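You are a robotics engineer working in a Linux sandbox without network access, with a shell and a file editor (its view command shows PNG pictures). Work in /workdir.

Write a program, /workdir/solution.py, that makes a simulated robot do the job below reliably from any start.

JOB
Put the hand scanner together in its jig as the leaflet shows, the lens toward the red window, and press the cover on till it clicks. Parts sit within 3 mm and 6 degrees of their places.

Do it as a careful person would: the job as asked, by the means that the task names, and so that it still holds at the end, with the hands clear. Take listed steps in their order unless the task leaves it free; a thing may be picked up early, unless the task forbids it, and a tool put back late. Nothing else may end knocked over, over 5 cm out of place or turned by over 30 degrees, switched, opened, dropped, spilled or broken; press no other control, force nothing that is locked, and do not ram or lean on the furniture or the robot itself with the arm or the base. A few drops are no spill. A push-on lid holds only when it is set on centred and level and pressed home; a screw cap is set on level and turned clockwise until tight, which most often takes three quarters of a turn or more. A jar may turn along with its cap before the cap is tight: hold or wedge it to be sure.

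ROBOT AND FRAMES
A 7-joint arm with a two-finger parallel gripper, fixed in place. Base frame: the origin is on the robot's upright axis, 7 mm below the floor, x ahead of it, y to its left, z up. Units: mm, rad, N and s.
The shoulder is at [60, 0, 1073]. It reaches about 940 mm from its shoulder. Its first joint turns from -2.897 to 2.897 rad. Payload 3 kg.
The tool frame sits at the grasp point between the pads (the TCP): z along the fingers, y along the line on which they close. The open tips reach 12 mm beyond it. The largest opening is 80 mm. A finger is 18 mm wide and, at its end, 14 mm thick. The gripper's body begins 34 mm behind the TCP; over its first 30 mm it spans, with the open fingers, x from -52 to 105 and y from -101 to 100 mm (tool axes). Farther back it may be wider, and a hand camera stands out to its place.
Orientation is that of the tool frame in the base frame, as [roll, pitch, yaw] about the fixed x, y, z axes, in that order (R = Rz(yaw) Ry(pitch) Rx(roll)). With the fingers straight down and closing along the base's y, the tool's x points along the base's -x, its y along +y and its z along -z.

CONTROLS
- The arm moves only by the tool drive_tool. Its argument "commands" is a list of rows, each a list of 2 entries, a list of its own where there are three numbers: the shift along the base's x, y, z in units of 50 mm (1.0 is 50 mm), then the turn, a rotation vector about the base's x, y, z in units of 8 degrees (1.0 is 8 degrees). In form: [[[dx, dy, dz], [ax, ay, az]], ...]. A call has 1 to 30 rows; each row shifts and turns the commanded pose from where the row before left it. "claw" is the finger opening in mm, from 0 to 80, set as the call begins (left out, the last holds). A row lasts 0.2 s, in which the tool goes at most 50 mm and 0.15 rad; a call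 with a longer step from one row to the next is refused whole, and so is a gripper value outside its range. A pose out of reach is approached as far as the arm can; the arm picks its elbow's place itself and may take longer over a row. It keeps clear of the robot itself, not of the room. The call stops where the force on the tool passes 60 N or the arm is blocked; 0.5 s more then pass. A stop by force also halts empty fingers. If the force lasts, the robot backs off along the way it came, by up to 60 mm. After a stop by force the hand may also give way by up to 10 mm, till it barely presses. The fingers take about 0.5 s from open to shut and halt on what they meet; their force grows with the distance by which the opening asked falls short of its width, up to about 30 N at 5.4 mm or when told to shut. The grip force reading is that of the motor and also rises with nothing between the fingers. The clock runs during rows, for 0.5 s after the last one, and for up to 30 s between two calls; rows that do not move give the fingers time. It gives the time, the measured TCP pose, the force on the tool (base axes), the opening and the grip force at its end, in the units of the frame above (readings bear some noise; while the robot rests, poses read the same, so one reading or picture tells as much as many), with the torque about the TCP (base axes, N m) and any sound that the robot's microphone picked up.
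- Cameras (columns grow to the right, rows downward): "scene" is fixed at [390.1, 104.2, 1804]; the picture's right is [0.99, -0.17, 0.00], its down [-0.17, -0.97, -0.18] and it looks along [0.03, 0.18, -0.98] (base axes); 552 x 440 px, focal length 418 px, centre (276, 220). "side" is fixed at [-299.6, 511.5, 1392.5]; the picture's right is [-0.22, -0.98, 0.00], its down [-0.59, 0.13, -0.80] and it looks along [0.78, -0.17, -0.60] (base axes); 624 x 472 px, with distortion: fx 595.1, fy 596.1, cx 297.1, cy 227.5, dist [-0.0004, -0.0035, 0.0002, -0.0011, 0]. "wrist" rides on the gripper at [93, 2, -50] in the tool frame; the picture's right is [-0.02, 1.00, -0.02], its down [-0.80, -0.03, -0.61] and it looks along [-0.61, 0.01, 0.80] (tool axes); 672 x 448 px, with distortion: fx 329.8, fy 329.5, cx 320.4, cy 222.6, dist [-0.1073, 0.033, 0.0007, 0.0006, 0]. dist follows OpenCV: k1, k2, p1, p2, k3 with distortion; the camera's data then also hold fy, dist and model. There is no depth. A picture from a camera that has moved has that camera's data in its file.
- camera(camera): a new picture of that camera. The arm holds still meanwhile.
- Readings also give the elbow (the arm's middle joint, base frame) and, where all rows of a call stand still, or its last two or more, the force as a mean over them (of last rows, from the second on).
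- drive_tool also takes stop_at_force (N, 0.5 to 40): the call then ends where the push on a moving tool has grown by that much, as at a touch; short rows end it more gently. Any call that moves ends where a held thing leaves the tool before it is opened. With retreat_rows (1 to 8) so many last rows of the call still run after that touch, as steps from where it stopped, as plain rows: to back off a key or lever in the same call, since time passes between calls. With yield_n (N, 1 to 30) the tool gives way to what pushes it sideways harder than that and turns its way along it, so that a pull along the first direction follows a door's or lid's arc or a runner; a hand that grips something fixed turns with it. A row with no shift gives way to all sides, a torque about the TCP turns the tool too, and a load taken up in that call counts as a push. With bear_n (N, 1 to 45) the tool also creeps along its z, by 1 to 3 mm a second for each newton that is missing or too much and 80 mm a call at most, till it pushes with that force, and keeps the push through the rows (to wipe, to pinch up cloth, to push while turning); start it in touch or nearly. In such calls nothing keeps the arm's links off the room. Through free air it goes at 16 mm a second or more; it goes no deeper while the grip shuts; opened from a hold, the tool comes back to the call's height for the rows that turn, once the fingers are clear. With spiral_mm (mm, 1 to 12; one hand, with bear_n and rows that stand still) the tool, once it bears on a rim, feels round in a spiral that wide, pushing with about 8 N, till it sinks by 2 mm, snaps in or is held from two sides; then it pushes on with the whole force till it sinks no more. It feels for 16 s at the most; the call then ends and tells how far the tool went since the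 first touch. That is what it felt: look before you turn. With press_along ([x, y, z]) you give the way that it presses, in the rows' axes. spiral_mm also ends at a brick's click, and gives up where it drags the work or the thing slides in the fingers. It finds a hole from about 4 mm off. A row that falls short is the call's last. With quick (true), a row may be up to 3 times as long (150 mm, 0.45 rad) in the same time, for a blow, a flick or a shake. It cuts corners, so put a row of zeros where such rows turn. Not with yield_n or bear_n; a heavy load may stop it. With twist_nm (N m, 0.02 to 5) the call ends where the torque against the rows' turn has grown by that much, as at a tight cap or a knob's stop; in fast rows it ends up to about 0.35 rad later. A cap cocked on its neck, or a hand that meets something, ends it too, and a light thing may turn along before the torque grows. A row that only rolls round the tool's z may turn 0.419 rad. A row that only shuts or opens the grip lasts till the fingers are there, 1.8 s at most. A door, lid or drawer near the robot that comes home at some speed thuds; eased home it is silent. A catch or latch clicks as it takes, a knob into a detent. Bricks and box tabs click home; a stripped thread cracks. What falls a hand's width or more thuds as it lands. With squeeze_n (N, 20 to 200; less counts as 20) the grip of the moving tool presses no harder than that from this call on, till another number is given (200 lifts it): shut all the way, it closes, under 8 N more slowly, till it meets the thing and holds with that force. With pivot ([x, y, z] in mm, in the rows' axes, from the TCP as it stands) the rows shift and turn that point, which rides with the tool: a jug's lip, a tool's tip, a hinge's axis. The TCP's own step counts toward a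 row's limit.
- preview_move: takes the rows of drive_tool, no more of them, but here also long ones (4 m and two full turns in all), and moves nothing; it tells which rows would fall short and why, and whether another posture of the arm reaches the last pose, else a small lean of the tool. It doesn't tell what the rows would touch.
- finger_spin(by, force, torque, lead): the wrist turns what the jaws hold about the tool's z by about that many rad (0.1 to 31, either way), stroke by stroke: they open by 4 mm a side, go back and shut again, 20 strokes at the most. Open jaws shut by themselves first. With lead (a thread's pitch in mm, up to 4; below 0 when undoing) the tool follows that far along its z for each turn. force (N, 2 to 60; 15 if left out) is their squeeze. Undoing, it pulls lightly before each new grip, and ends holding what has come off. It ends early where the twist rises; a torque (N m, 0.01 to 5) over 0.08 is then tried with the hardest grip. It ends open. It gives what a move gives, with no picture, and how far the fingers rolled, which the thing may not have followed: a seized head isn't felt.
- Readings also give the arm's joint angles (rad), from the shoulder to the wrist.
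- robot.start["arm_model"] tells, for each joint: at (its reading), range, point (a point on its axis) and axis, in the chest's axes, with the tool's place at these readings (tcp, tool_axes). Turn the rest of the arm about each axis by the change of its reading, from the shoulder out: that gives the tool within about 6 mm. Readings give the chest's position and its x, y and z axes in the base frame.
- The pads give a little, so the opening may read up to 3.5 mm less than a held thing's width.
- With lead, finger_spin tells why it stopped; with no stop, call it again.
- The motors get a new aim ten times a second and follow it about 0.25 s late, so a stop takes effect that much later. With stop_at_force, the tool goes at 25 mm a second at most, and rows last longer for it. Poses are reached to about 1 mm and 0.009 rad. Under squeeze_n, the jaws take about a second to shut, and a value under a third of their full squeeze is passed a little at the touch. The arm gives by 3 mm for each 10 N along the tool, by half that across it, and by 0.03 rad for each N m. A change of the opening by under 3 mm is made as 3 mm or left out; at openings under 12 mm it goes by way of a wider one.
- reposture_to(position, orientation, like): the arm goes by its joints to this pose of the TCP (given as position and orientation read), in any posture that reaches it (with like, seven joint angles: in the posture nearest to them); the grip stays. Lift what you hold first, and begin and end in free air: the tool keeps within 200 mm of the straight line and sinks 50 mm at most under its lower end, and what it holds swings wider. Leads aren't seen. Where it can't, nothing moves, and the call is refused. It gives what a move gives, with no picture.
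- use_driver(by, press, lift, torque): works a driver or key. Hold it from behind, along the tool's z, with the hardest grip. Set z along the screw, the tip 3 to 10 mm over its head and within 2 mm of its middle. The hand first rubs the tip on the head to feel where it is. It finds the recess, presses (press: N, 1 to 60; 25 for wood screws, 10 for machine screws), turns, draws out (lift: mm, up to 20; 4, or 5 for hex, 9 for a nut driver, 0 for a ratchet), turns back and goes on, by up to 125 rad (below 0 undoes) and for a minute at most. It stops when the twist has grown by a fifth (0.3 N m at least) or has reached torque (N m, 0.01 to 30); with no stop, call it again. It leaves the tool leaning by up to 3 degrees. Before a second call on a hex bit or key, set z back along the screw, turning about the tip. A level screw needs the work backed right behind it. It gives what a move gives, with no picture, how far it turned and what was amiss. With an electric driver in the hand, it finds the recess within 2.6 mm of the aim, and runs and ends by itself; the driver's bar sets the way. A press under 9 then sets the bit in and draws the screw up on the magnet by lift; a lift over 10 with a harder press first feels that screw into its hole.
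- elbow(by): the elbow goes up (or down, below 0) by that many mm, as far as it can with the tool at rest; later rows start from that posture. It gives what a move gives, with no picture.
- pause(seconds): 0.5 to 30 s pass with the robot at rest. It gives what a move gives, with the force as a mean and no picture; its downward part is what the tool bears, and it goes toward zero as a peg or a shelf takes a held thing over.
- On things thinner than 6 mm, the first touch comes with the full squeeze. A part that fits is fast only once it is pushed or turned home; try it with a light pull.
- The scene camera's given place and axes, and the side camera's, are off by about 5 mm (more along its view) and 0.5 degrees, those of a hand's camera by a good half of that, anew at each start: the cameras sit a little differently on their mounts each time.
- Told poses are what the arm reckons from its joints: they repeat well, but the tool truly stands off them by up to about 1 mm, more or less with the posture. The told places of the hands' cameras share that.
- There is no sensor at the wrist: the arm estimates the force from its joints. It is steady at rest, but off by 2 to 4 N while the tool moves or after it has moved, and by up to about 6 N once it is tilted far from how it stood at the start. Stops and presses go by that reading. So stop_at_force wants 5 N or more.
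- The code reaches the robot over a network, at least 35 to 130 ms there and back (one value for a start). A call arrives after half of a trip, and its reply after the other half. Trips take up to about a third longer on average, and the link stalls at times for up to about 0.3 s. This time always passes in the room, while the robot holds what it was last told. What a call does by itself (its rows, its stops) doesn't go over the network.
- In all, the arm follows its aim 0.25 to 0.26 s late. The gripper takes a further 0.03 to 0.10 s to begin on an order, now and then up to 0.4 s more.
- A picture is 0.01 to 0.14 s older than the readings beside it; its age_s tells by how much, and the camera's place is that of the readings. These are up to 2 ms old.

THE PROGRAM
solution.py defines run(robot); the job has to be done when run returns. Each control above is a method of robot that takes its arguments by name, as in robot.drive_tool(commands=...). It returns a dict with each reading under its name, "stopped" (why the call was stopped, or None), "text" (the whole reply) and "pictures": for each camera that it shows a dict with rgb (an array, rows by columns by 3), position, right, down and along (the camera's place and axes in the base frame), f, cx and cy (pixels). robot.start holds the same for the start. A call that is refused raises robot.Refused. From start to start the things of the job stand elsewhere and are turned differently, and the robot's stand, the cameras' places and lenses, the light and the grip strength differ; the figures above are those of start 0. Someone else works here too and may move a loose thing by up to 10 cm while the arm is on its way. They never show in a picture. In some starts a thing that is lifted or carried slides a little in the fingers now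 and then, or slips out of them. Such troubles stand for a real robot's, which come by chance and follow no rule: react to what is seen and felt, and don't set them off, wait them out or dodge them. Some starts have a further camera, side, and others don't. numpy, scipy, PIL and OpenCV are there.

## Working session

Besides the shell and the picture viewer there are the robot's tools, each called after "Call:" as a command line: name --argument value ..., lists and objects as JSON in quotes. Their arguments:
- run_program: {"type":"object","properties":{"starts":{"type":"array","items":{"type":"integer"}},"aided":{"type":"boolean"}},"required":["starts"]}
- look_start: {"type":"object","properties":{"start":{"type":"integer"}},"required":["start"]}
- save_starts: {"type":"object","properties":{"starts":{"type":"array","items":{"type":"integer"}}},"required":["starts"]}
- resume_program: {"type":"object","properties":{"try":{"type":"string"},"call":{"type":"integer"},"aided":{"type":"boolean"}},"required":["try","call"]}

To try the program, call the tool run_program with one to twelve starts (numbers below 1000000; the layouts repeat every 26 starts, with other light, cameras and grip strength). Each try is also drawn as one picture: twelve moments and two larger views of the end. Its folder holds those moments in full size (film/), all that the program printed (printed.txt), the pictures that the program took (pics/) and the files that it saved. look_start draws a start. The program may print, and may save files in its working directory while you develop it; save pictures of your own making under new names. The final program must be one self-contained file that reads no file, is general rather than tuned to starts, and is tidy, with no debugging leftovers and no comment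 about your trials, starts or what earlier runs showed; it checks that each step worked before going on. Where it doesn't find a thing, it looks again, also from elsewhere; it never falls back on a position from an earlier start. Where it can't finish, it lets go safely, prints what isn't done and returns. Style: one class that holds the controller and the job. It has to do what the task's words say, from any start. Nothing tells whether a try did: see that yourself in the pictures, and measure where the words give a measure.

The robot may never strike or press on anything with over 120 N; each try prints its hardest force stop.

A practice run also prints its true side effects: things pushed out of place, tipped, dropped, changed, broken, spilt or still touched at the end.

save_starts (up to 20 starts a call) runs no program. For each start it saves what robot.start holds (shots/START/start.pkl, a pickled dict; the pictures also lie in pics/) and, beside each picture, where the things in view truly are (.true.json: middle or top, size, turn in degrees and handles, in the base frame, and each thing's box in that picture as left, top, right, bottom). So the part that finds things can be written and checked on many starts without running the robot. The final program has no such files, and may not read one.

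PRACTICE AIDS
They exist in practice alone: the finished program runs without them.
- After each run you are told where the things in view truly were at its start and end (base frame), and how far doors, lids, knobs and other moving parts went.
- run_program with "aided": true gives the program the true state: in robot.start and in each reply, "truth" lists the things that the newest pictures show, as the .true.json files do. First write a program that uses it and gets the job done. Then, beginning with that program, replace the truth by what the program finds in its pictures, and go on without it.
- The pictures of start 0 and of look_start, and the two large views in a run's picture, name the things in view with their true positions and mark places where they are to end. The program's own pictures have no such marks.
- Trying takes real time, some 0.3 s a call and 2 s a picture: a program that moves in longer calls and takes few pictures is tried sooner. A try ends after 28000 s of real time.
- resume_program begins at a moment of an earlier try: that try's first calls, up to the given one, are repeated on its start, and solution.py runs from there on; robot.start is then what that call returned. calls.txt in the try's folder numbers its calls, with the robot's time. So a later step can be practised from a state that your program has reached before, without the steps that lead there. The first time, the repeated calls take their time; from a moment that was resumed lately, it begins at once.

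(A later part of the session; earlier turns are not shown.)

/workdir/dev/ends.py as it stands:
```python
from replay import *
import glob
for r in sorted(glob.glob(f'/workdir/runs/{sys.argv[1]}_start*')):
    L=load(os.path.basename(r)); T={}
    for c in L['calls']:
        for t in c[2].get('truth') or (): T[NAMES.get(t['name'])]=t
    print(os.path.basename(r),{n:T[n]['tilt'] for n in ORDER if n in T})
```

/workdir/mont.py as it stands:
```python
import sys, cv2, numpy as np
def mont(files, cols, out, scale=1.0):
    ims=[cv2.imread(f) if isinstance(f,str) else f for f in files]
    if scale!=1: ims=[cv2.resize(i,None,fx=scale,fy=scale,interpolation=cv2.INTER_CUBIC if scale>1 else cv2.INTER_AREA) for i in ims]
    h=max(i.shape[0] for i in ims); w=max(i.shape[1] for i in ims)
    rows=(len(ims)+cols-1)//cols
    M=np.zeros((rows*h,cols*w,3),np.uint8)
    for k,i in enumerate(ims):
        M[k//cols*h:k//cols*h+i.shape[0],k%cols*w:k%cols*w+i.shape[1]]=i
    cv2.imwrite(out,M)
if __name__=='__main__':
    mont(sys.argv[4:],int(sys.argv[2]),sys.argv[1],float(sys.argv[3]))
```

```bash
cd /workdir; cat runs/027_start41/say.txt | cut -c1-230 | awk 'NR<25 || /board|TROUBLE|drag|touch|PLAN|GONE/' | head -90; python3 dev/ends.py 027
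```

```text
23 calibrated 0.74 0.87 [1.3 1.5 2.1] 732.51
23 found shell 0.68 0 [true [0.1 0.1 0.2] 0.3 0] 0.22
23 found cover 0.79 0 [true [-0.6 0.5 -0.4] 0.1 0] 0.03
23 found module 0.69 0 [true [-0.1 -0.8 0.4] 0.2 0] 0.37
23 found window 0.77 0 [true [0.2 0.3 0.2] 179.6 0] 0.63
23 found board 0.76 0 [true [-0.2 0.1 -13.3] -77.1 0] 179.46
23 found battery 0.93 0 [true [-0.5 0.0 -0.5] 179.0 0] 0.85
23 found trigger 0.86 0 [true [-0.4 0.4 0.2] 0.5 0] 0.30
26 touched True 0.63
27 calibrated 0.74 0.00 [1.3 1.9 1.6] 733.00 [0.0 0.4 0.5]
27 leaflet err [0.3 2.2 0.5] 3.00 0.68
27 bench [-418.0 -141.0 419.0 244.0] leaflet [35.4 125.2] 401.00 tray None
27 at shell [true [0.0 0.4 0.7] 0.4 0]
27 at cover [true [7.4 30.0 0.1] 0.1 0]
27 at module [true [-0.2 -0.6 0.8] 0.2 0]
27 at window [true [0.4 0.8 0.7] 179.6 0]
27 at board [true [-0.1 0.6 -12.8] -77.1 0]
27 at battery [true [-0.7 0.3 0.0] 179.0 0]
27 at trigger [true [-0.3 0.8 0.6] 0.6 0]
27 PLAN shell 0.56 39.83 57.83 0 [-22.0 5.4 15.9] 0.00 76.20
29 refit shell 0.71 0.94 [-0.1 -0.1 -0.1] 0.17 spill 0.00
31 refit shell 0.72 0.96 [0.0 0.1 -0.0] 0.05 spill 0.00
31 still shell [0.9 1.0] 0.72
31 still cover [0.8] 0.28
51 PLAN module 2.61 36.02 54.02 0 [2.4 -2.6 31.2] 0.00 89.84
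75 PLAN window 5.79 2.60 20.60 8.46 [0.0 0.0 40.2] 0.00 89.81
81 still board [0.6 0.6] 0.70
101 drag board 3.93 120 0.00 -0.00
103 touch 13.57 [-0.4 -0.8 2.3]
103 TROUBLE the fingertips did not come down on the board
110 GONE cover
110 found board 0.89 0 [true [0.5 0.7 -13.5] -95.1 0] 179.55
110 TROUBLE there is no way to take the board as it lies
117 found board 0.88 0 [true [0.6 0.9 -13.5] -89.4 0] 179.43
117 TROUBLE there is no way to take the board as it lies
124 found board 0.89 0 [true [0.6 0.8 -13.5] -67.0 0] 179.58
124 TROUBLE there is no way to take the board as it lies
131 found board 0.89 0 [true [0.5 0.8 -13.5] 119.1 0] 179.64
131 TROUBLE there is no way to take the board as it lies
138 found board 0.88 0 [true [0.5 0.7 -13.2] 38.2 0] 179.73
138 TROUBLE there is no way to take the board as it lies
145 found board 0.89 0 [true [0.5 0.9 -13.4] -88.7 0] 179.45
145 TROUBLE there is no way to take the board as it lies
152 found board 0.88 0 [true [0.6 0.9 -13.4] 104.0 0] 179.62
152 TROUBLE there is no way to take the board as it lies
159 found board 0.87 0 [true [0.5 0.8 -13.5] 62.6 0] 179.51
159 TROUBLE there is no way to take the board as it lies
166 found board 0.89 0 [true [0.5 0.7 -13.2] -75.4 0] 179.64
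166 TROUBLE there is no way to take the board as it lies
173 found board 0.88 0 [true [0.4 0.8 -13.4] -53.0 0] 179.76
173 TROUBLE there is no way to take the board as it lies
180 found board 0.89 0 [true [0.3 0.7 -13.0] -97.2 0] 179.55
180 TROUBLE there is no way to take the board as it lies
187 found board 0.89 0 [true [0.5 0.7 -13.4] 114.9 0] 179.59
187 TROUBLE there is no way to take the board as it lies
194 found board 0.87 0 [true [0.4 0.7 -13.5] -84.4 0] 179.71
194 TROUBLE there is no way to take the board as it lies
201 found board 0.87 0 [true [0.4 0.8 -13.5] -99.0 0] 179.74
201 TROUBLE there is no way to take the board as it lies
208 found board 0.89 0 [true [0.7 0.7 -13.6] -101.3 0] 179.47
208 TROUBLE there is no way to take the board as it lies
027_start38 {'shell': 0, 'module': 0, 'window': 0, 'board': 0, 'battery': 0, 'trigger': 4, 'cover': 0}
027_start39 {'shell': 0, 'module': 0, 'window': 0, 'board': 0, 'battery': 0, 'trigger': 4, 'cover': 0}
027_start40 {'shell': 0, 'module': 0, 'window': 0, 'board': 0, 'battery': 0, 'trigger': 4, 'cover': 0}
027_start41 {'shell': 0, 'module': 0, 'window': 0, 'board': 0, 'battery': 0, 'trigger': 0, 'cover': 0}
027_start42 {'shell': 0, 'module': 0, 'window': 0, 'board': 0, 'battery': 0, 'trigger': 4, 'cover': 0}
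027_start43 {'shell': 0, 'module': 0, 'window': 0, 'board': 0, 'battery': 0, 'trigger': 4, 'cover': 0}
027_start44 {'shell': 0, 'module': 0, 'window': 0, 'board': 0, 'battery': 0, 'trigger': 4, 'cover': 0}
027_start45 {'shell': 0, 'module': 0, 'window': 0, 'board': 0, 'battery': 0, 'trigger': 4, 'cover': 0}
027_start46 {'shell': 0, 'module': 0, 'window': 0, 'board': 0, 'battery': 0, 'trigger': 4, 'cover': 0}
027_start47 {'shell': 0, 'module': 0, 'window': 0, 'board': 0, 'battery': 0, 'trigger': 4, 'cover': 0}
027_start48 {'shell': 0, 'module': 0, 'window': 0, 'board': 0, 'battery': 0, 'trigger': 4, 'cover': 0}
027_start49 {'shell': 0, 'module': 0, 'window': 0, 'board': 0, 'battery': 0, 'trigger': 4, 'cover': 0}
```

View /workdir/runs/027_start41/film.png

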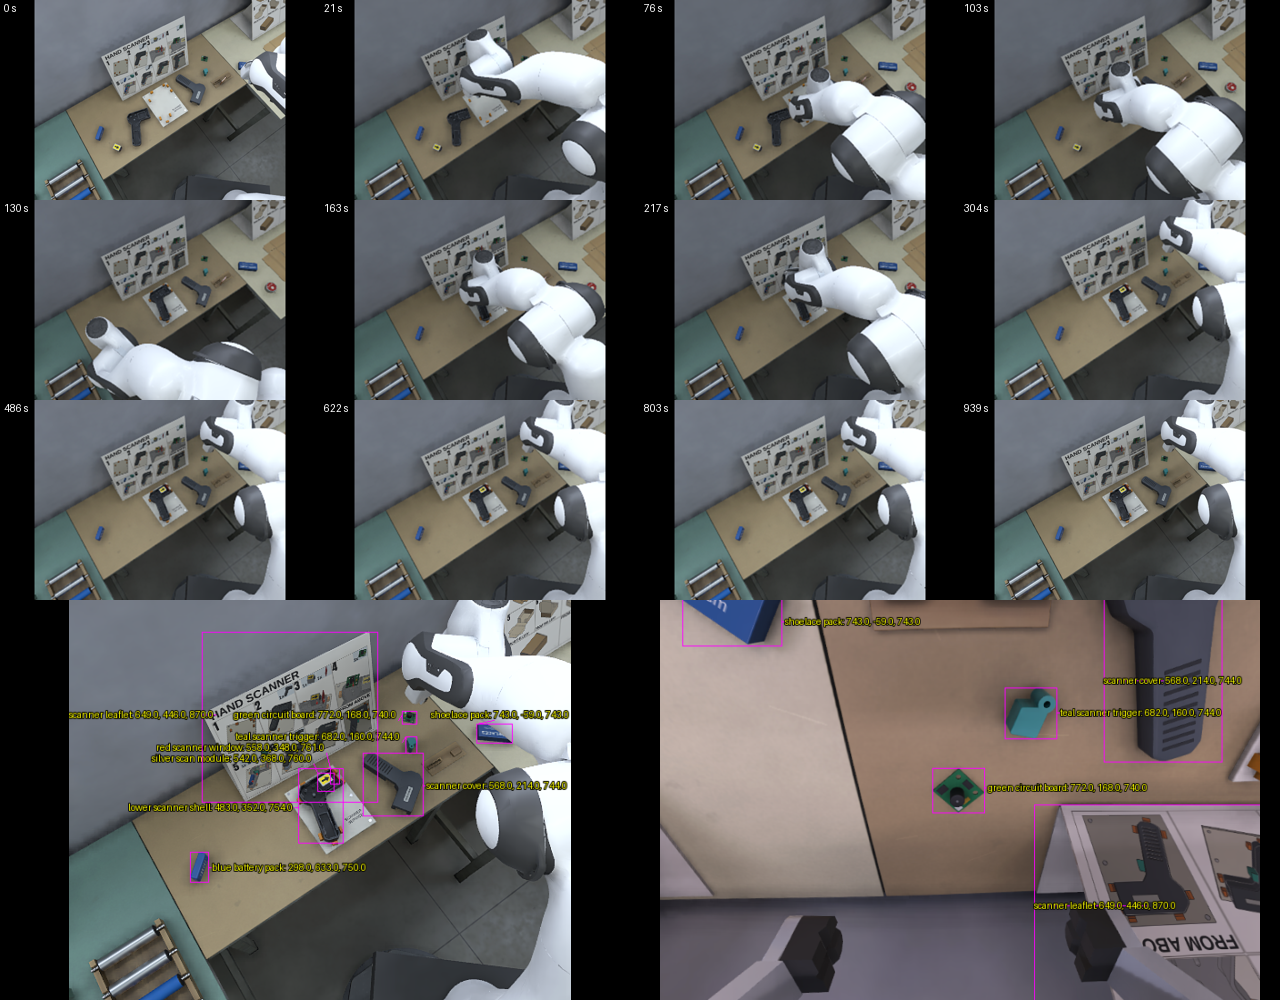

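```bash
cd /workdir; cat src/e_parts.py
```

```text
def median_colour(view, points):
    return np.median(read(view.image, project(view, points)[None])[0], 0)


def find_line(view, image, frame, start, end, axis, places, signed=False):
    """Shifts a level line along one of a frame's axes, a little aslant too, to where the image
    changes most across it. Gives the place and the slant."""
    way = np.eye(3)[axis]
    shifts = lattice(places, np.arange(-12, 12.1, 1.5))
    share = np.linspace(-1, 1, 40)
    points = np.linspace(start, end, 40) + (shifts[:, :1] + shifts[:, 1:] * share)[..., None] * way
    before, after = (read(image, project(view, carry(frame, points + side * way))) for side in (-1.5, 1.5))
    change = (after - before).mean(1) if signed else np.median(np.abs(after - before).max(2), 1)
    place, slant = shifts[change.argmax()]
    return place, 2 * slant / math.dist(start, end)


def find_bench(left, middle, right, jig, size):
    """The bench's lowest and highest x and y in the jig's axes, from three views."""
    def line(view, *where):
        return find_line(view, np.log(view.image + 15), jig, *where)[0]

    front = line(middle, (-220, 0, 0), (220, 0, 0), 1, np.arange(-260, -120 * size))
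    ends, backs = [], []
    for view, way in ((left, -1), (right, 1)):
        ends.append(line(view, (0, -20, 0), (0, 200, 0), 0, way * np.arange(300, 560)))
        backs.append(line(view, (ends[-1] - 120, 0, 0), (ends[-1] + 120, 0, 0), 1, np.arange(170, 340)))
    return np.array([[ends[0], front], [ends[1], min(backs)]])


def find_leaflet(views, jig, size, bench, white):
    """The leaflet's shape and pose. Its foot is where the bench behind the jig turns less warm in
    the last view; its sides are the longest edges in its plane."""
    view = views[-1]
    logs = np.log((view.image + 3) / white)
    wood = np.log(median_colour(view, carry(jig, level(lattice(range(-200, 200, 5), [bench[0, 1] + 8]), 0))) / white)
    warmth = (logs[..., 0] - logs[..., 2]) / max(wood[0] - wood[2], 0.1)
    paper = np.float32((warmth > -0.25) & (warmth < 0.7) & (logs[..., 2] > wood[2] - 0.2))
    foot, slant = find_line(view, paper, jig, (-200, 0, 0), (200, 0, 0), 1, np.arange(108 * size, 200), True)
    frame = jig @ planar(y=foot - 5, yaw=slant)
    xs = np.arange(0.85 * bench[0, 0], 0.85 * bench[1, 0])
    face = carry(frame @ twist(turn=(-LEAFLET_LEAN, 0, 0)), lattice(xs, [0], range(4, 200, 2))).reshape(len(xs), -1, 3)
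    score = np.zeros(len(xs))
    for view in views:
        pixels = project(view, face)
        colours = ndimage.median_filter(read(np.log(view.image + 15), pixels), (11, 1, 1))
        change = np.abs(ndimage.correlate1d(colours, [-1, 0, 0, 0, 0, 0, 1], 0)).max(2)
        score += (in_picture(view, pixels) * (np.minimum(change / 0.1, 1) - 0.7)).sum(1)
    low, high = (xs[side][score[side].argmax()] for side in (xs < -100, xs > 100))
    shape = leaflet_shape(high - low + 4)
    return shape, fit_pose(views, shape, frame @ planar(x=(low + high) / 2), [2, 2, 0.1, 1e-4, 1e-4, 0.01])[0]


def find_tray(views, shape, jig, bench):
    """The pose of the tray, which lies square to the bench, and the share of edges that match."""
    found = []
    for view in views:
        frame = jig @ planar(*bench.mean(0), shape.blocks[0][:, 2].max())
        plan = plan_view(view, np.log(view.image + 15), frame, np.ptp(bench, axis=0) / 2, 1.5)
        length, width = np.rint(shape.half[:2] / 1.5).astype(int)
        score = 1.0
        for axis, reach, span in ((0, width, length), (1, length, width)):
            change = np.minimum(np.abs(np.gradient(plan.image, axis=axis)).max(2), 0.05)
            change -= np.minimum(np.abs(np.gradient(plan.image, axis=1 - axis)).max(2), 0.05)
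            lines = np.maximum(ndimage.uniform_filter1d(change * plan.seen, 2 * span, 1 - axis), 0.002)
            score = score * np.roll(lines, reach, axis) * np.roll(lines, -reach, axis)
        row, column = np.unravel_index(score.argmax(), score.shape)
        pose = planar(*on_level(plan, (column, row), frame[2, 3])[0, :2], jig[2, 3], yaw_of(jig))
        found.append(fit_pose([view], shape, pose, [2, 2, 0.1, 1e-4, 1e-4, 0.01]))
    return max(found, key=lambda fit: fit[1])


# Hue range in degrees and least saturation, with the jig's plate taken as white: as a rule, and
# where glare or what lies behind pales the colour.
COLOURS = {'module': [(38, 68, 0.55), (40, 68, 0.4)], 'window': [(-25, 19, 0.5), (-30, 24, 0.42)],
           'board': [(120, 168, 0.4), (90, 170, 0.2)], 'trigger': [(148, 195, 0.42), (145, 195, 0.3)],
           'battery': [(200, 240, 0.45), (200, 240, 0.33)]}
UPRIGHT, UPSIDE_DOWN = np.eye(4), twist(turn=(PI, 0, 0))
ON_SIDE = [twist(turn=(way * PI / 2, 0, 0)) for way in (1, -1)]
ON_END = [twist(turn=(0, way * PI / 2, 0)) for way in (1, -1)]
ON_FLANK = [ON_SIDE[0] @ planar(yaw=math.radians(yaw)) for yaw in (0, -175, -97, 45)]
# The ways in which a part may lie, and those in which it may be set down on its way to upright.
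RESTS = {**dict.fromkeys(('shell', 'cover'), [UPRIGHT, UPSIDE_DOWN]), 'window': [UPRIGHT, ON_END[0]],
         'module': [UPRIGHT, *ON_SIDE, *ON_END, UPSIDE_DOWN], 'trigger': [UPRIGHT, *ON_FLANK, UPSIDE_DOWN],
         'battery': [UPRIGHT, ON_END[0], ON_SIDE[0]],
         'board': [UPRIGHT, UPSIDE_DOWN, *(twist(turn=turn) for turn in ((2.11, 0, 0), (-2.3, 0, 0), (0, 2.26, 0), (0, -2.26, 0)))]}
HALF_WAY = {**dict.fromkeys(('shell', 'cover'), ON_SIDE), **dict.fromkeys(('module', 'battery'), ON_SIDE + ON_END),
            'window': ON_END, 'trigger': ON_FLANK[:3], 'board': RESTS['board'][2:]}
LYING, LEANING = [2, 2, 0.3, 0.004, 0.004, 0.1], [2, 2, 1.5, 0.015, 0.015, 0.1]
SITTING, ASKEW = [2, 2, 1, 0.001, 0.001, 0.02], [3, 3, 3, 0.1, 0.1, 0.1]


def paint_of(view, name, pale=True):
    """The pixels that have a part's colour."""
    hue, saturation, value = np.moveaxis(view.tones, 2, 0)
    if name not in COLOURS:
        return (saturation < 0.42) & ((value < 0.25) | ((np.abs(hue - 230) < 40) & (saturation > 0.04) & (value < 0.72)))
    low, high, least = COLOURS[name][pale]
    return ((hue - low) % 360 < high - low) & (saturation > least) & (value > (0.35 if name == 'module' else 0.1))


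def standing_out(view, others):
    """The pixels that differ from the surface about them, and show none of the known things."""
    around = cv2.medianBlur(np.uint8(view.image), 151)
    mask = np.abs(np.log((view.image + 15) / (around + 15.0))).max(2) > 0.25
    for shape, pose in others:
        mask &= ~ndimage.binary_dilation(silhouette(view, shape.blocks[shape.name in ('jig', 'tray'):], pose), iterations=3)
    return mask


def paint_match(view, shape, pose, others=()):
    """The share of a part's coloured faces that show its colour; None where they are out of sight."""
    rows, columns = np.nonzero(silhouette(view, shape.painted, pose))
    keep = slice(None, None, 1 + len(rows) // 400)
    rows, columns, eye = rows[keep], columns[keep], view.pose[:3, 3]
    if len(rows) < 12 or not in_picture(view, project(view, carry(pose, shape.middle)), 20):
        return None
    distance = np.linalg.norm(carry(pose, np.vstack(shape.painted).mean(0)) - eye)
    points = eye + distance * sight_lines(view, np.c_[columns, rows])
    seen = np.ones(len(points), bool)
    for screen, place in [*view.screens, *others]:
        seen &= ~hidden_by(screen, place, eye, points)
    return paint_of(view, shape.name)[rows, columns][seen].mean() if seen.mean() > 0.15 else None


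def paint_share(views, shape, pose, others):
    shares = [paint_match(view, shape, pose, others) for view in views]
    return np.mean([share for share in shares if share is not None] or [0])


def spill(views, shape, pose):
    """How far a part's colour goes on beyond its outline, as it does on a larger thing."""
    shares = []
    for view in views if shape.name in ('module', 'board', 'battery', 'trigger') else ():
        beyond = ndimage.distance_transform_edt(~silhouette(view, shape.blocks, pose))
        if beyond.min() == 0:
            shares.append(paint_of(view, shape.name, False)[(beyond > 4) & (beyond < 9)].mean())
    return 1.5 * np.mean(shares or [0])


def standing(shape, rest, x, y, z, yaw):
    """The pose in which a part rests on one of its faces at height z with its middle over x, y."""
    pose = planar(yaw=yaw) @ rest
    return nudged(pose, np.r_[[x, y] - carry(pose, shape.middle)[:2], z + 0.5 - carry(pose, shape.corners)[:, 2].min()])


def blobs_of(mask, convex):
    """The separate patches of a mask, if wanted each filled out to its convex hull."""
    labels, _ = ndimage.label(ndimage.binary_dilation(ndimage.binary_opening(mask, np.ones((2, 2))), iterations=3))
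    labels *= mask
    for index in 1 + np.flatnonzero(np.bincount(labels.ravel())[1:] >= 20):
        blob = np.uint8(labels == index)
        yield cv2.fillConvexPoly(blob, cv2.convexHull(cv2.findNonZero(blob)), 1) if convex else blob


def guess_poses(view, shape, blocks, mask, floor):
    """Lays the outline of some blocks of a part, on each face and at each turn, over the patches of
    a mask. Gives the overlaps and poses. floor tells the height of the surface at a point."""
    small, guesses = shape.name in SMALL, []
    for blob in blobs_of(mask, small):
        rim = cv2.convexHull(cv2.findNonZero(blob))
        spots = on_level(view, rim, floor(view.pose[:3, 3]) + shape.middle[2])
        middle, half = (spots.min(0) + spots.max(0)) / 2, np.ptp(spots, axis=0)[:2] / 2
        if not 0.25 < np.linalg.norm(half) / shape.radius < (2.6 if small else 9):
            continue
        plan = plan_view(view, blob, planar(*middle), half + 2.2 * shape.radius, shape.radius / 24)
        image = np.where(plan.seen, plan.image, np.float32(0 if small else 0.3))
        for rest in RESTS[shape.name]:
            overlaps, poses = [], []
            for yaw in np.arange(0, 2 * PI, PI / (12 if small else 24)):
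                pose = standing(shape, rest, *middle[:2], floor(middle), yaw)
                inside = silhouette(plan, blocks, pose)
                around = cv2.dilate(np.uint8(inside), np.ones((1, 1) if small else (7, 7)))
                x, y, width, height = cv2.boundingRect(around)
                stencil = np.float32(2.0 * inside - around)[y:y + height + 1, x:x + width + 1]
                _, shared, _, corner = cv2.minMaxLoc(cv2.matchTemplate(image, stencil, cv2.TM_CCORR))
                start, end = on_level(plan, [(x, y), corner], carry(pose, np.vstack(blocks).mean(0))[2])
                overlaps.append(shared / (1 + inside.sum() + small * (image.sum() - shared)))
                poses.append(nudged(pose, end - start))
            peaks = overlaps >= np.maximum(ndimage.maximum_filter1d(overlaps, 3, mode='wrap'), 0.25)
            guesses += [(overlaps[i], poses[i]) for i in np.flatnonzero(peaks)]
    return sorted(guesses, key=lambda guess: 0.1 * (tilt_of(guess[1]) > 0.5) - guess[0])


def flat_nudges(reach, turn):
    """Level shifts and turns up to these sizes."""
    shifts = np.linspace(-reach, reach, 13)
    return lattice(shifts, shifts, [0], [0], [0], np.linspace(-turn, turn, 9))


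def turned_about(pose, point, *turns):
    """The pose after some turns about a point and axes of its own."""
    for turn in turns:
        pose = pose @ twist(point, turn) @ twist(-point)
    return pose


def toppled_from(shape, pose, last):
    """The window's pose, turned in its plane such that its foot is down, or else nearest to where it was."""
    return min((turned_about(pose, shape.middle, (i * PI / 2, 0, 0)) for i in range(4)),
               key=lambda pose: 100 * tilt_of(pose) + gap(pose, last)[0] - 60 * abs(pose[:3, 1] @ last[:3, 1]))


def short_of(shape, rest, start):
    """How far a part has to be turned toward a rest: squat ones tip over the last of the way."""
    spare = math.acos(np.clip(rest[2, :3] @ start[2, :3], -1, 1)) - 1.2
    tips = 0 < spare < {'trigger': 0.45, 'board': 1.15}.get(shape.name, 0)
    return rest @ twist(turn=unit(np.cross(start[2, :3], rest[2, :3])) * spare * tips)


def right_way_round(views, shape, pose, others):
    """Tries the turns in which a part has much the same outline. Gives the best pose and its match."""
    rolls, spins = {'module': (4, 2), 'board': (2, 4)}.get(shape.name, (1, 1))
    poses = [turned_about(pose, shape.blocks[0].mean(0), (0, 2 * PI * roll / rolls, 0), (0, 0, 2 * PI * spin / spins))
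             for roll in range(rolls) for spin in range(spins)]
    return max((fit_pose(views, shape, pose, LEANING, others, spreads=(2, 1.3, 1, 0.8)) for pose in poses),
               key=lambda fit: fit[1])


def label_up(views, shape, pose, others):
    """The battery's pose, turned over if its lettering stands on its head."""
    pose = turned_about(pose, shape.middle, (PI * (pose[2, 2] < 0), 0, 0))
    words, readings = np.zeros((44, 104), np.float32), [(0, 0)]
    for row, first, last in ((27, 8, 50), (27, 56, 78), (27, 84, 96), (9, 13, 49), (9, 55, 91)):
        words[row:row + 11, first:last] = 1
    for view in views:
        side = np.sign(carry(inverse(pose), view.pose[:3, 3])[0])
        face = lattice([side * 10.15], np.arange(-14, 14, 0.5), side * np.arange(-29, 29, 0.5))[:, [0, 2, 1]]
        face = carry(pose, shape.middle + face * shape.half[1] / 35.2).reshape(56, -1, 3)
        if all(hidden_by(*other, view.pose[:3, 3], face[::5, ::5].reshape(-1, 3)).mean() < 0.15 for other in others):
            picture = read(view.image[..., 0], project(view, face))
            readings.append([cv2.matchTemplate(picture, way, cv2.TM_CCOEFF_NORMED).max() for way in (words, cv2.flip(words, -1))])
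    up, down = max(readings, key=max)
    label_up.last = (up, down)  # DEV
    return turned_about(pose, shape.middle, (PI, 0, 0)) if down > max(up + 0.04, 0.6) else pose


def find_part(views, shape, seat, floor, others, by_colour=True):
    """The poses in which a part may sit in its seat or lie on the floor, each after its match."""
    pose, match = fit_pose(views, shape, best_nudge(views, shape, seat, flat_nudges(2, 0.03), others), LEANING, others)
    yield match + min(0, paint_share(views, shape, pose, others) - 0.5), pose
    for view, pale in itertools.product(views, range(1 + (by_colour and shape.name in COLOURS))):
        blocks, mask = (shape.painted, paint_of(view, shape.name, pale)) if by_colour else (shape.blocks, standing_out(view, others))
        fits = []
        for overlap, pose in guess_poses(view, shape, blocks, mask & view.open, floor)[:16 if shape.name in SMALL else 3]:
            nudges = flat_nudges((3 if by_colour else 6) + shape.radius / 25, 5 / shape.radius + 0.02)
            pose, match = fit_pose([view], shape, best_nudge([view], shape, pose, nudges, others), LYING, others)
            fits.append((match + 0.3 * overlap, overlap, pose))
        for _, overlap, pose in sorted(fits, key=lambda fit: -fit[0])[:2]:
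            pose, match = right_way_round(views, shape, fit_pose(views, shape, pose, LEANING, others)[0], others)
            yield match + 0.3 * (overlap - 0.75), pose


def paint_votes(views, name, points, others):
    """For each point, how many views show a part's colour there, less a penalty for those that show
    another. The module's label shows from one side only."""
    against, ballots = 0.4 if name == 'module' else 2.0, []
    for view in views:
        mask, pixels = paint_of(view, name), project(view, points)
        if name in ('module', 'board', 'battery'):
            mask = sum(blobs_of(mask, True), np.uint8(mask)) > 0
        ballots.append((view, pixels, ndimage.map_coordinates(mask, pixels.T[::-1], order=0)))
    likely = np.any([painted for _, _, painted in ballots], 0)
    votes = np.where(likely, 0, -against * len(views))
    for (view, pixels, painted), some in itertools.product(ballots, np.array_split(np.flatnonzero(likely), 40)):
        some = some[in_picture(view, pixels[some])]
        for shape, pose in [*view.screens, *others]:
            some = some[~hidden_by(shape, pose, view.pose[:3, 3], points[some])]
        votes[some] += np.where(painted[some], 1, -against)
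    return votes


def find_askew(views, shape, last, floor, others):
    """The poses in which a part may lie anyhow near where it last was, each after its match. A swarm of
    poses climbs into the space that shows its colour, and the best ones are drawn onto the edges."""
    def score(places, turns):
        spots = places[:, None] + body @ turns.transpose(0, 2, 1)
        return ndimage.map_coordinates(votes, ((spots - cells[0]) / step).T, order=1, cval=votes.min()).mean(0)

    small, chance = shape.name in SMALL, np.random.default_rng(int(views[-1].image.sum()))
    step, reach, count = (2.5, 110, 900) if small else (5, 160, 300)
    x, y, _ = carry(last, shape.middle)
    axes = [np.arange(*span, step) for span in ((x - reach, x + reach), (y - reach, y + reach), (floor - step, floor + 95))]
    cells = lattice(*axes)
    votes = ndimage.gaussian_filter(paint_votes(views, shape.name, cells, others).reshape(*map(len, axes)), 0.6)
    body = np.vstack([chance.dirichlet(np.full(len(block), 0.7 / len(block)), 1 + 100 // len(shape.painted)) @ block
                      for block in shape.painted])
    centre, body = body.mean(0), (body - body.mean(0)) * (1 - 1.6 * step / shape.radius)
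    odds = np.exp(2 * ndimage.gaussian_filter(votes, 1).ravel())
    places = cells[chance.choice(len(cells), count, p=odds / odds.sum())]
    turns = Rotation.from_rotvec(chance.normal(0, 1.2 if small else (0.1, 0.1, 0.5), (count, 3))).as_matrix() @ last[:3, :3]
    scores = score(places, turns)
    for stride in np.geomspace(3, 0.2, 250) * step:
        trial = (places + chance.normal(0, stride / 2, (count, 3)),
                 Rotation.from_rotvec(chance.normal(0, stride / shape.radius, (count, 3))).as_matrix() @ turns)
        gains = score(*trial) - scores
        places[gains > 0], turns[gains > 0], scores = trial[0][gains > 0], trial[1][gains > 0], scores + np.maximum(gains, 0)
    tried, scatter = [], chance.normal(0, np.repeat([1, 1.5 / shape.radius], 3), (3000, 6))
    guesses = [last, *(nudged(last, *np.split(3 * nudge, 2)) for nudge in scatter[:5])]
    guesses += [twist(places[i], Rotation.from_matrix(turns[i]).as_rotvec()) @ twist(-centre) for i in np.argsort(-scores)]
    for pose in guesses:
        if len(tried) < 32 and all(np.abs(carry(pose - other, shape.corners)).max() > 2.5 * step for other in tried):
            tried.append(pose)
            for stride in step * np.array([1, 0.7, 0.4]):
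                pose = best_nudge(views, shape, pose, stride * scatter, others, max(1, stride / 2))
            pose, match = right_way_round(views, shape, fit_pose(views, shape, pose, ASKEW, others)[0], others)
            yield match + 0.3 * min(0, paint_share(views, shape, pose, others) - 0.6), pose


def fit_held(view, shape, guess, others, swung):
    """The pose and match of a part in the fingers, as found from a guess. One picture hardly tells
    its distance, so that is kept from a close guess."""
    pad, sight = view.tool[:3, 1], unit(carry(guess, shape.middle) - view.pose[:3, 3])
    ways = np.array([np.r_[pad, 0, 0, 0], np.r_[0, 0, 1, 0, 0, 0], np.r_[np.cross(pad, (guess - view.tool)[:3, 3]), pad]])
    nudges = lattice(np.linspace(-2, 2, 9), np.linspace(-7, 7, 29), np.linspace(-3, 3, 13) / shape.radius if swung else [0])
    pose, slack = best_nudge([view], shape, guess, nudges @ ways, others), np.diag(np.square([3, 3, 3, 0.03, 0.03, 0.03]))
    if shape.name == 'board':
        turned = [turned_about(guess, shape.blocks[1].mean(0), (0, 0, yaw)) for yaw in np.linspace(-0.45, 0.45, 13)]
        pose = max([pose, *turned], key=lambda pose: fit_pose([view], shape, pose, LEANING, others)[1])
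    if gap(pose, guess)[0] < 1.5:
        slack[:3, :3] -= (3 ** 2 - 0.3 ** 2) * np.outer(sight, sight)
    return fit_pose([view], shape, pose, slack, others)


def fit_edge_on(view, shape, guess, others):
    """The pose and match of the window when it is held by its faces: a red line that ends at its foot."""
    pad, eye, slack = view.tool[:3, 1], view.pose[:3, 3], np.diag(np.square([0.15, 0.15, 0.5, 0.003, 0.003, 0.003]))
    slack[:3, :3] += 2 ** 2 * np.outer(pad, pad)
    slack[3:, 3:] += 0.01 ** 2 * (np.eye(3) - np.outer(pad, pad))
    pose = best_nudge([view], shape, guess, np.outer(np.linspace(-2, 2, 9), np.r_[pad, 0, 0, 0]), others)
    pose, heights = fit_pose([view], shape, pose, slack, others)[0], np.arange(10, -18, -0.25)
    line = carry(pose, lattice([0], [np.sign(carry(inverse(pose), eye)[1]) * shape.half[1]], heights))
    votes = read(np.float32(paint_of(view, shape.name)), project(view, line)[None])[0] - 0.5
    for screen, place in [*view.screens, *others]:
        votes[hidden_by(screen, place, eye, line)] = 0
    return fit_pose([view], shape, pose @ planar(z=heights[(np.cumsum(votes) - 0.5 * np.abs(heights)).argmax()]), slack, others)


# ---------------------------------------------------------------------------- seats and grips

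# Where each part sits, the shell in the jig and the others in the shell, and how far it sinks
# from where it first could touch its guides.
SEATS = {'shell': (0, 0, PLATE_TOP, 0, 16), 'module': (27.7, 63.5, 3.0, 0, 12.5), 'window': (60.0, 63.5, 3.0, 0, 11.5),
         'board': (-19.6, 62.5, 21.6, 0, 8.5), 'battery': (-38.0, -44.5, 3.0, HANDLE_YAW, 12.5),
         'trigger': (-18.4, 17.1, 11.7, HANDLE_YAW, 14.5), 'cover': (0, 0, 25.8, 0, 7)}
# The parts that have to be pressed home, and the points on their tops to press.
PUSH_FITS = {'battery': [(0, 0, 39.5)], 'cover': [(-15, 25, 24.8), (15, 63, 24.8), (-38, -44, 26.1)]}
TIP = 12.0
SAG = 10.0
BENCH_HEIGHT = 740.0
CLUTTER = 40.0
DOWN = np.diag([-1.0, 1.0, -1.0, 1.0])
NO_PLAN = Record(cost=math.inf)


def changed(record, **fields):
    return Record(**{**vars(record), **fields})


def cheapest(plans):
    return min([NO_PLAN, *plans], key=lambda plan: plan.cost)


def grip_faces(name):
    """Pairs of faces to grip: their middle, the turn that puts y across them, their distance, half
    their extent in x and z, the places along x to try, and how much a grip there is disliked."""
    across, flat, along_handle = (0, 0, PI / 2), (PI / 2, 0, 0), (0, 0, PI / 2 + HANDLE_YAW)
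    casing = [((-25.4, 6.2, 12.9), along_handle, 46, (12, 12.4), [0, -12, -23, -30, -45, -70], 0),
              ((22, 63.5, 12.9), (0, 0, 0), 58, (12, 12.4), [3, 10, 36], 1)]
    knob = [((0, -2.2, 9.7), (0, 0, yaw), 14.6, (7, 7.4), [0], 0) for yaw in np.arange(4) * PI / 4]
    return {'shell': casing, 'cover': casing,
            'module': [((2.8, 0, 27), across, 41.6, (10, 11.4), [0, -3, 3], 0),
                       ((0, 0, 19.5), (0, 0, 0), 27.3, (18, 19), [0, -7, 7], 0),
                       ((0, 0, 19.5), flat, 38.5, (18, 13.6), [0], 1)],
            'window': [((0, 0, 20.4), across, 3, (20.3, 20.3), [0, -8, 8], 0),
                       ((0, 0, 20.4), (0, 0, 0), 40.5, (1.5, 20.3), [0], 2),
                       ((0, 0, 20.4), flat, 40.5, (1.5, 20.3), [0], 2)],
            'board': knob + [((0, 0, 1.4), turn, width, (18, 0.9), [0], 3) for turn, width in (((0, 0, 0), 36.7), (across, 39.1))],
            'battery': [((0, 0, 20), across, 20.3, (35, 19.5), [0, -5, 5, -14, 14], 0),
                        ((0, 0, 20), (0, 0, 0), 70.4, (10, 19.5), [0], 2),
                        ((0, 0, 20), flat, 39, (10, 35), [0], 2)],
            'trigger': [((17, -6.8, 13.7), (0, 0, 0), 22.6, (12, 13.1), [0, 3], 0),
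                        ((12, -5.6, 13.7), (0, 0, 0), 25.2, (17, 13.1), [0, 6], 8),
                        ((10.9, 1.4, 13.7), (0, 0, PI / 2 + 0.127), 36, (7, 13.1), [-2], 2),
                        ((15, -6, 13.7), flat, 26.2, (14, 11), [0], 1)]}[name]


def make_grips(name, size):
    """Every way to hold a part: the tool's pose in the part's axes, the width, and a cost."""
    grips, pad = [], lattice(np.arange(-8.5, 9), [0], np.arange(-7.5, TIP))
    for middle, turn, width, half, places, cost in grip_faces(name):
        half, holds = size * np.array(half), []
        for pitch, place in itertools.product(np.arange(36) * PI / 18, size * np.array(places)):
            edge = 1 / max(abs(math.sin(pitch)) / half[0], abs(math.cos(pitch)) / half[1])
            slant = twist((place, 0, 0), (0, pitch, 0)) @ DOWN
            for bite in range(6, 21, 1 if width < 5 else 2):
                hold = slant @ planar(z=bite - edge - TIP)
                spots = carry(hold, pad)[:, [0, 2]] - (0 if name in SMALL else place, 0)
                share = (np.abs(spots) < np.maximum(half, 5)).all(1).mean()
                if share > 0.15:
                    holds.append((hold, abs(hold[0, 3]) / 15 + 0.45 / share ** 2, False))
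            if name == 'window' and width > 5 and abs(slant[0, 2]) > 0.5:
                corner = carry(slant, (9 * np.sign(round(slant[0, 0] * slant[0, 2], 3)), 0, TIP))
                holds += [(nudged(slant, (depth * np.sign(slant[0, 2]), 0, along) - corner), 6 - depth / 2, True)
                          for depth, along in itertools.product((-1, 0), (-11, 0, 11))]
        for (hold, extra, shallow), way in itertools.product(holds, (0, PI)):
            hold = twist(size * np.array(middle), turn) @ hold @ planar(yaw=way)
            grips.append(Record(approach=hold, hold=hold, span=size * width, width=size * width,
                                cost=cost + extra, shallow=shallow, rough=False))
    return grips


def rough_grips(shape, grips, pose):
    """The grips, approached askew and off centre with the fingers wider open, which then push a part
    that lies in this pose into line."""
    rough = []
    for grip in (grip for grip in grips if tilt_of(pose @ grip.hold @ DOWN) < 1):
        for skew, shift in lattice(np.linspace(-0.75, 0.75, 7), np.linspace(-1, 1, 5)):
            approach = inverse(pose) @ nudged(pose @ grip.hold, turn=(0, 0, skew)) @ planar(y=shift * (35 - grip.width / 2))
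            span = min(76, 2 * np.abs(carry(inverse(approach), shape.corners)[:, 1]).max())
            rough.append(changed(grip, approach=approach, span=span, cost=grip.cost + 6 * abs(skew) + 3 * abs(shift), rough=True))
    return rough
```

```bash
cd /workdir; grep -n "board\|TROUBLE" runs/027_start45/say.txt | cut -c1-200 | head -20; grep -h "tray" runs/027*/say.txt | cut -c1-150; cat dev/fnd.py
```

```text
6:23 found board 0.77 0 [true [-0.6 -0.4 -15.8] -123.9 0] 179.49
17:27 at board [true [-0.3 0.4 -14.5] -123.8 0]
29:40 TROUBLE the shell slipped out of the fingers
100:151 TROUBLE there is no way to take the board as it lies
102:158 found board 0.90 0 [true [-1.0 0.6 0.7] -0.2 0] 0.25
103:158 PLAN board 4.18 14.20 32.20 0 [0.0 -0.5 18.6] 10.00 90.10
104:161 refit board 0.82 0.67 [0.1 0.0 0.0] 0.23 spill 0.00
105:163 refit board 0.81 0.62 [0.3 -0.1 0.9] 0.52 spill 0.00
107:163 still board [0.6 0.6] 0.82
108:166 refit board 0.81 0.53 [-0.0 -0.0 -0.0] 0.21 spill 0.00
110:169 held board 0.62 1 [-0.1 -0.4 0.6] [0.2 0.1 0.3]
111:172 held board 0.63 1 [0.1 -0.0 -0.0] [0.1 -0.5 -0.1]
113:174 held board 0.64 1 [0.1 0.0 -0.2] [-0.1 -0.5 -0.0]
117:178 held board 0.68 1 [0.0 -0.0 -0.1] [0.0 -0.1 0.1]
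118:184 refit board 0.84 0.67 [-0.6 -0.0 0.0] 0.09 spill 0.00
119:184 sits board [[0.2 -0.5 0.2]] 0.52 True [true [-0.7 0.4 0.8] 0.5 0]
159:254 refit board 0.83 0.66 [0.4 0.2 -0.0] 0.37 spill 0.00
169:258 still board [0.8] 0.73
27 bench [-419.0 -141.0 419.0 244.0] leaflet [25.4 108.6] 449.00 tray [324.5 -50.6]
27 bench [-419.0 -141.0 419.0 243.0] leaflet [-0.9 109.2] 434.00 tray [324.0 -50.6]
27 bench [-419.0 -141.0 418.0 243.0] leaflet [15.0 105.7] 437.00 tray [323.5 -51.0]
27 bench [-418.0 -141.0 419.0 244.0] leaflet [35.4 125.2] 401.00 tray None
27 bench [-418.0 -140.0 418.0 242.0] leaflet [-2.8 121.2] 414.00 tray [323.4 -50.9]
27 bench [-419.0 -141.0 419.0 243.0] leaflet [-75.4 109.5] 413.00 tray [324.1 -50.6]
27 bench [-419.0 -141.0 419.0 242.0] leaflet [4.6 118.9] 402.00 tray [323.8 -51.0]
27 bench [-419.0 -141.0 419.0 242.0] leaflet [-56.8 114.5] 427.00 tray [323.6 -50.8]
27 bench [-418.0 -141.0 419.0 243.0] leaflet [18.4 122.1] 405.00 tray [323.8 -50.9]
27 bench [-418.0 -141.0 419.0 243.0] leaflet [-4.6 120.7] 394.00 tray [323.7 -50.8]
26 bench [-419.0 -141.0 419.0 243.0] leaflet [-1.7 116.9] 427.00 tray [324.1 -50.9]
27 bench [-418.0 -141.0 419.0 243.0] leaflet [10.0 104.1] 416.00 tray [323.8 -50.8]
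# fnd.py RUN:part:n[,n2..] ... : find offline on recorded views (n alone: the 3 views up to n; n+: 6); overlay in v/a.png
from replay import *
from mont import mont
import time
ims=[]
for arg in sys.argv[1:]:
    run,name,ns=arg.split(':'); k=6 if '+' in ns else 3; ns=list(map(int,ns.strip('+').split(','))); a,L=state(run.replace('_','_start'),ns[-1])
    a.poses={**L['first'],**a.poses}; last=a.poses.pop(name)
    for o,p in list(a.poses.items()):
        t=a.robot.truth.get(o)
        if t and np.linalg.norm(carry(p,a.shapes[o].middle)-t['centre'])>8: del a.poses[o]
    if len(ns)==1: ns=[n for n in cams(L) if n<=ns[0]][-k:]
    views=[a.develop(view_at(L,n)) for n in ns]; v=views[0]
    a.lost={name:nudged(last,on_level(v,v.lens[:2,2],a.jig[2,3]+15)[0]-carry(last,a.shapes[name].middle))}
    a.say=lambda *x:print('  ',*map(solution._f,x[2:]),f'{time.process_time()-t:.0f}s'); print(arg); t=time.process_time(); a.find(name,views)
    for v in views[-3:]:
        P=a.poses.get(name); c=project(v,a.robot.truth[name]['centre'] if name in a.robot.truth else carry(P if P is not None else a.lost[name],a.shapes[name].middle)); r=int(a.shapes[name].radius*1.4+28); z=260/(2*r)
        im=cv2.warpAffine((255*(v.rgb[:,:,::-1]/255.)**.6).astype(np.uint8),np.array([[z,0,(r-c[0])*z],[0,z,(r-c[1])*z]]),(260,260),flags=cv2.INTER_CUBIC)
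        for q in (seen_edges(v,a.shapes[name],P,a.screens(name)).pixels-c+r)*z if P is not None else (): cv2.circle(im,tuple(np.round(q*8).astype(int).tolist()),3,(0,0,255),-1,cv2.LINE_AA,3)
        ims.append(im)
mont(ims,6 if len(ims)>3 else 3,'/workdir/v/a.png')
```

```bash
cd /workdir; cat dev/replay.py; cat dev/ed.py; grep -n "tray" -A4 src/a_geom.py src/b_draw.py | head -40; grep -n "'board'" -A4 src/a_geom.py src/b_draw.py | head -20
```

```text
import sys,pickle,os; sys.path.insert(0,'/workdir')
import solution
from solution import *
np.set_printoptions(precision=1,suppress=True,linewidth=150)
class End(BaseException): pass
class Tape:
    Refused=type('Refused',(Exception,),{})
    def __init__(s,L,last): s.L=L; s.start=L['start']; s.i=0; s.last=min(last,len(L['calls']))
    def __getattr__(s,name):
        def call(**k):
            if s.i>=s.last: raise End
            if name=='camera':
                while s.L['calls'][s.i][0]!='camera': s.i+=1
            elif s.L['calls'][s.i][0]=='camera': return [c for c in s.L['calls'][:s.i] if c[0]!='camera'][-1][2]
            s.i+=1; return s.L['calls'][s.i-1][2]
        return call
def replay(run,last,verbose=False,only=None):
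    L=pickle.load(open(f'/workdir/runs/{run}/log.pkl','rb')); os.chdir('/tmp')
    spy=Spy(Tape(L,last)); a=DevAssembler(spy); a.shown=[]
    if verbose: spy.out=sys.stdout
    if only: only(a)
    try: a.work()
    except End: pass
    os.chdir('/workdir'); return a,L
def true_leaflet(L):
    t=[t for c in L['calls'][:9] for t in c[2]['truth'] if 'leaflet' in t['name']][0]
    w,d,h=t['size']; return planar(*t['centre'],math.radians(t['yaw']))@planar(0,-d/2,-h/2),w,d,h
def load(run): return pickle.load(open(f'/workdir/runs/{run}/log.pkl','rb'))
def view_at(L,n):
    o=L['calls'][n-1][2]; v=make_view(o['pictures']['wrist']); v.rgb=o['pictures']['wrist']['rgb']; v.n=n
    d=[c for c in L['calls'][:n] if c[0]!='camera'][-1][2]; S=L['start']
    v.axes=joint_axes(S['arm_model'],twist(S['chest position']),d['joint angles']); v.pose=camera_pose(v,L['errors'])
    br=inverse(twist(S['position'],Rotation.from_euler('xyz',S['orientation']).as_rotvec()))@make_view(S['pictures']['wrist']).told
    v.tool=arm_error(v.axes,L['errors'])@v.told@inverse(br); v.screens=Assembler.fingers(v.tool,d['grip_width'],FINGER_VEIL)
    v.tones=cv2.cvtColor(np.float32(v.image/L['white']),cv2.COLOR_RGB2HSV); v.open=np.ones(v.image.shape[:2],bool)
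    v.truth={NAMES.get(t['name'],t['name']):t for t in o.get('truth') or ()}
    return v
def cams(L): return [n for n,c in enumerate(L['calls'],1) if c[0]=='camera']
def patch(F):
    for S,_ in F.values(): vars(S).setdefault('name',''); S.centre=np.r_[S.middle,1]
def state(run,n):
    """An assembler with the poses as they were shown before call n."""
    L=load(run); os.chdir('/tmp'); a=DevAssembler(Spy(Tape(L,0))); os.chdir('/workdir'); a.shown=[]
    a.jig,a.size,a.errors,a.white=L['jig'],L['size'],L['errors'],L['white']; a.shapes=make_shapes(a.size)
    a.fixtures=L.get('fixtures') or {'jig':(a.shapes['jig'],a.jig)}; a.bench=L.get('bench')
    patch(a.fixtures)
    for m,name,pose,_ in L['shown']:
        if m<n: a.poses[name]=pose
    for c in L['calls'][:n]: a.robot.see(c[2])
    return a,L
def ed(f,*pairs):
    f='/workdir/src/'+f; s=open(f).read()
    for a,b in zip(pairs[::2],pairs[1::2]):
        if isinstance(a,tuple):
            i=s.index(a[0]); j=s.index(a[1],i+1) if a[1] else len(s); s=s[:i]+b+s[j:]
        else:
            assert s.count(a)==1,(s.count(a),a); s=s.replace(a,b)
    open(f,'w').write(s)
src/b_draw.py:74:def tray_drawing():
src/b_draw.py-75-    return [[prism(rectangle(0, 0, 132, 51), 0.5, 4.2)], walls(rectangle(-38.5, 0, 50, 11.5), 2.2, 4.2, 14.5),
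src/b_draw.py-76-            [prism(rectangle(40, -4.5, 29, 19), 4.2, 13)]], []
src/b_draw.py-77-
src/b_draw.py-78-
--
src/b_draw.py:80:    drawings = {'jig': jig_drawing(), 'tray': tray_drawing(), 'shell': shell_drawing(), 'cover': cover_drawing(),
src/b_draw.py-81-                'module': module_drawing(), 'board': board_drawing(), 'trigger': trigger_drawing(),
src/b_draw.py-82-                'battery': ([[rounded_box((20.3, 70.4, 39.0), 3.4) + [0, 0, 0.5]]], []),
src/b_draw.py-83-                'window': ([[prism(rectangle(0, 0, 3.0, 40.5), 0.2, 40.7)]], [])}
src/b_draw.py-84-    spacings = {**dict.fromkeys(SMALL, 1.5), 'window': 0.8}
src/b_draw.py:13:SMALL = ('module', 'window', 'board', 'battery', 'trigger')
src/b_draw.py-14-ORDER = ('shell', *SMALL, 'cover')
src/b_draw.py-15-
src/b_draw.py-16-
src/b_draw.py-17-def jig_drawing():
--
src/b_draw.py:81:                'module': module_drawing(), 'board': board_drawing(), 'trigger': trigger_drawing(),
src/b_draw.py-82-                'battery': ([[rounded_box((20.3, 70.4, 39.0), 3.4) + [0, 0, 0.5]]], []),
src/b_draw.py-83-                'window': ([[prism(rectangle(0, 0, 3.0, 40.5), 0.2, 40.7)]], [])}
src/b_draw.py-84-    spacings = {**dict.fromkeys(SMALL, 1.5), 'window': 0.8}
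src/b_draw.py-85-    shapes = {name: make_shape([[size * block for block in body] for body in bodies],
--
src/b_draw.py:91:    shapes['board'].painted = shapes['board'].blocks[:1]
src/b_draw.py-92-    return shapes
src/b_draw.py-93-
src/b_draw.py-94-
src/b_draw.py-95-def box(low, high, spacing=40):
```

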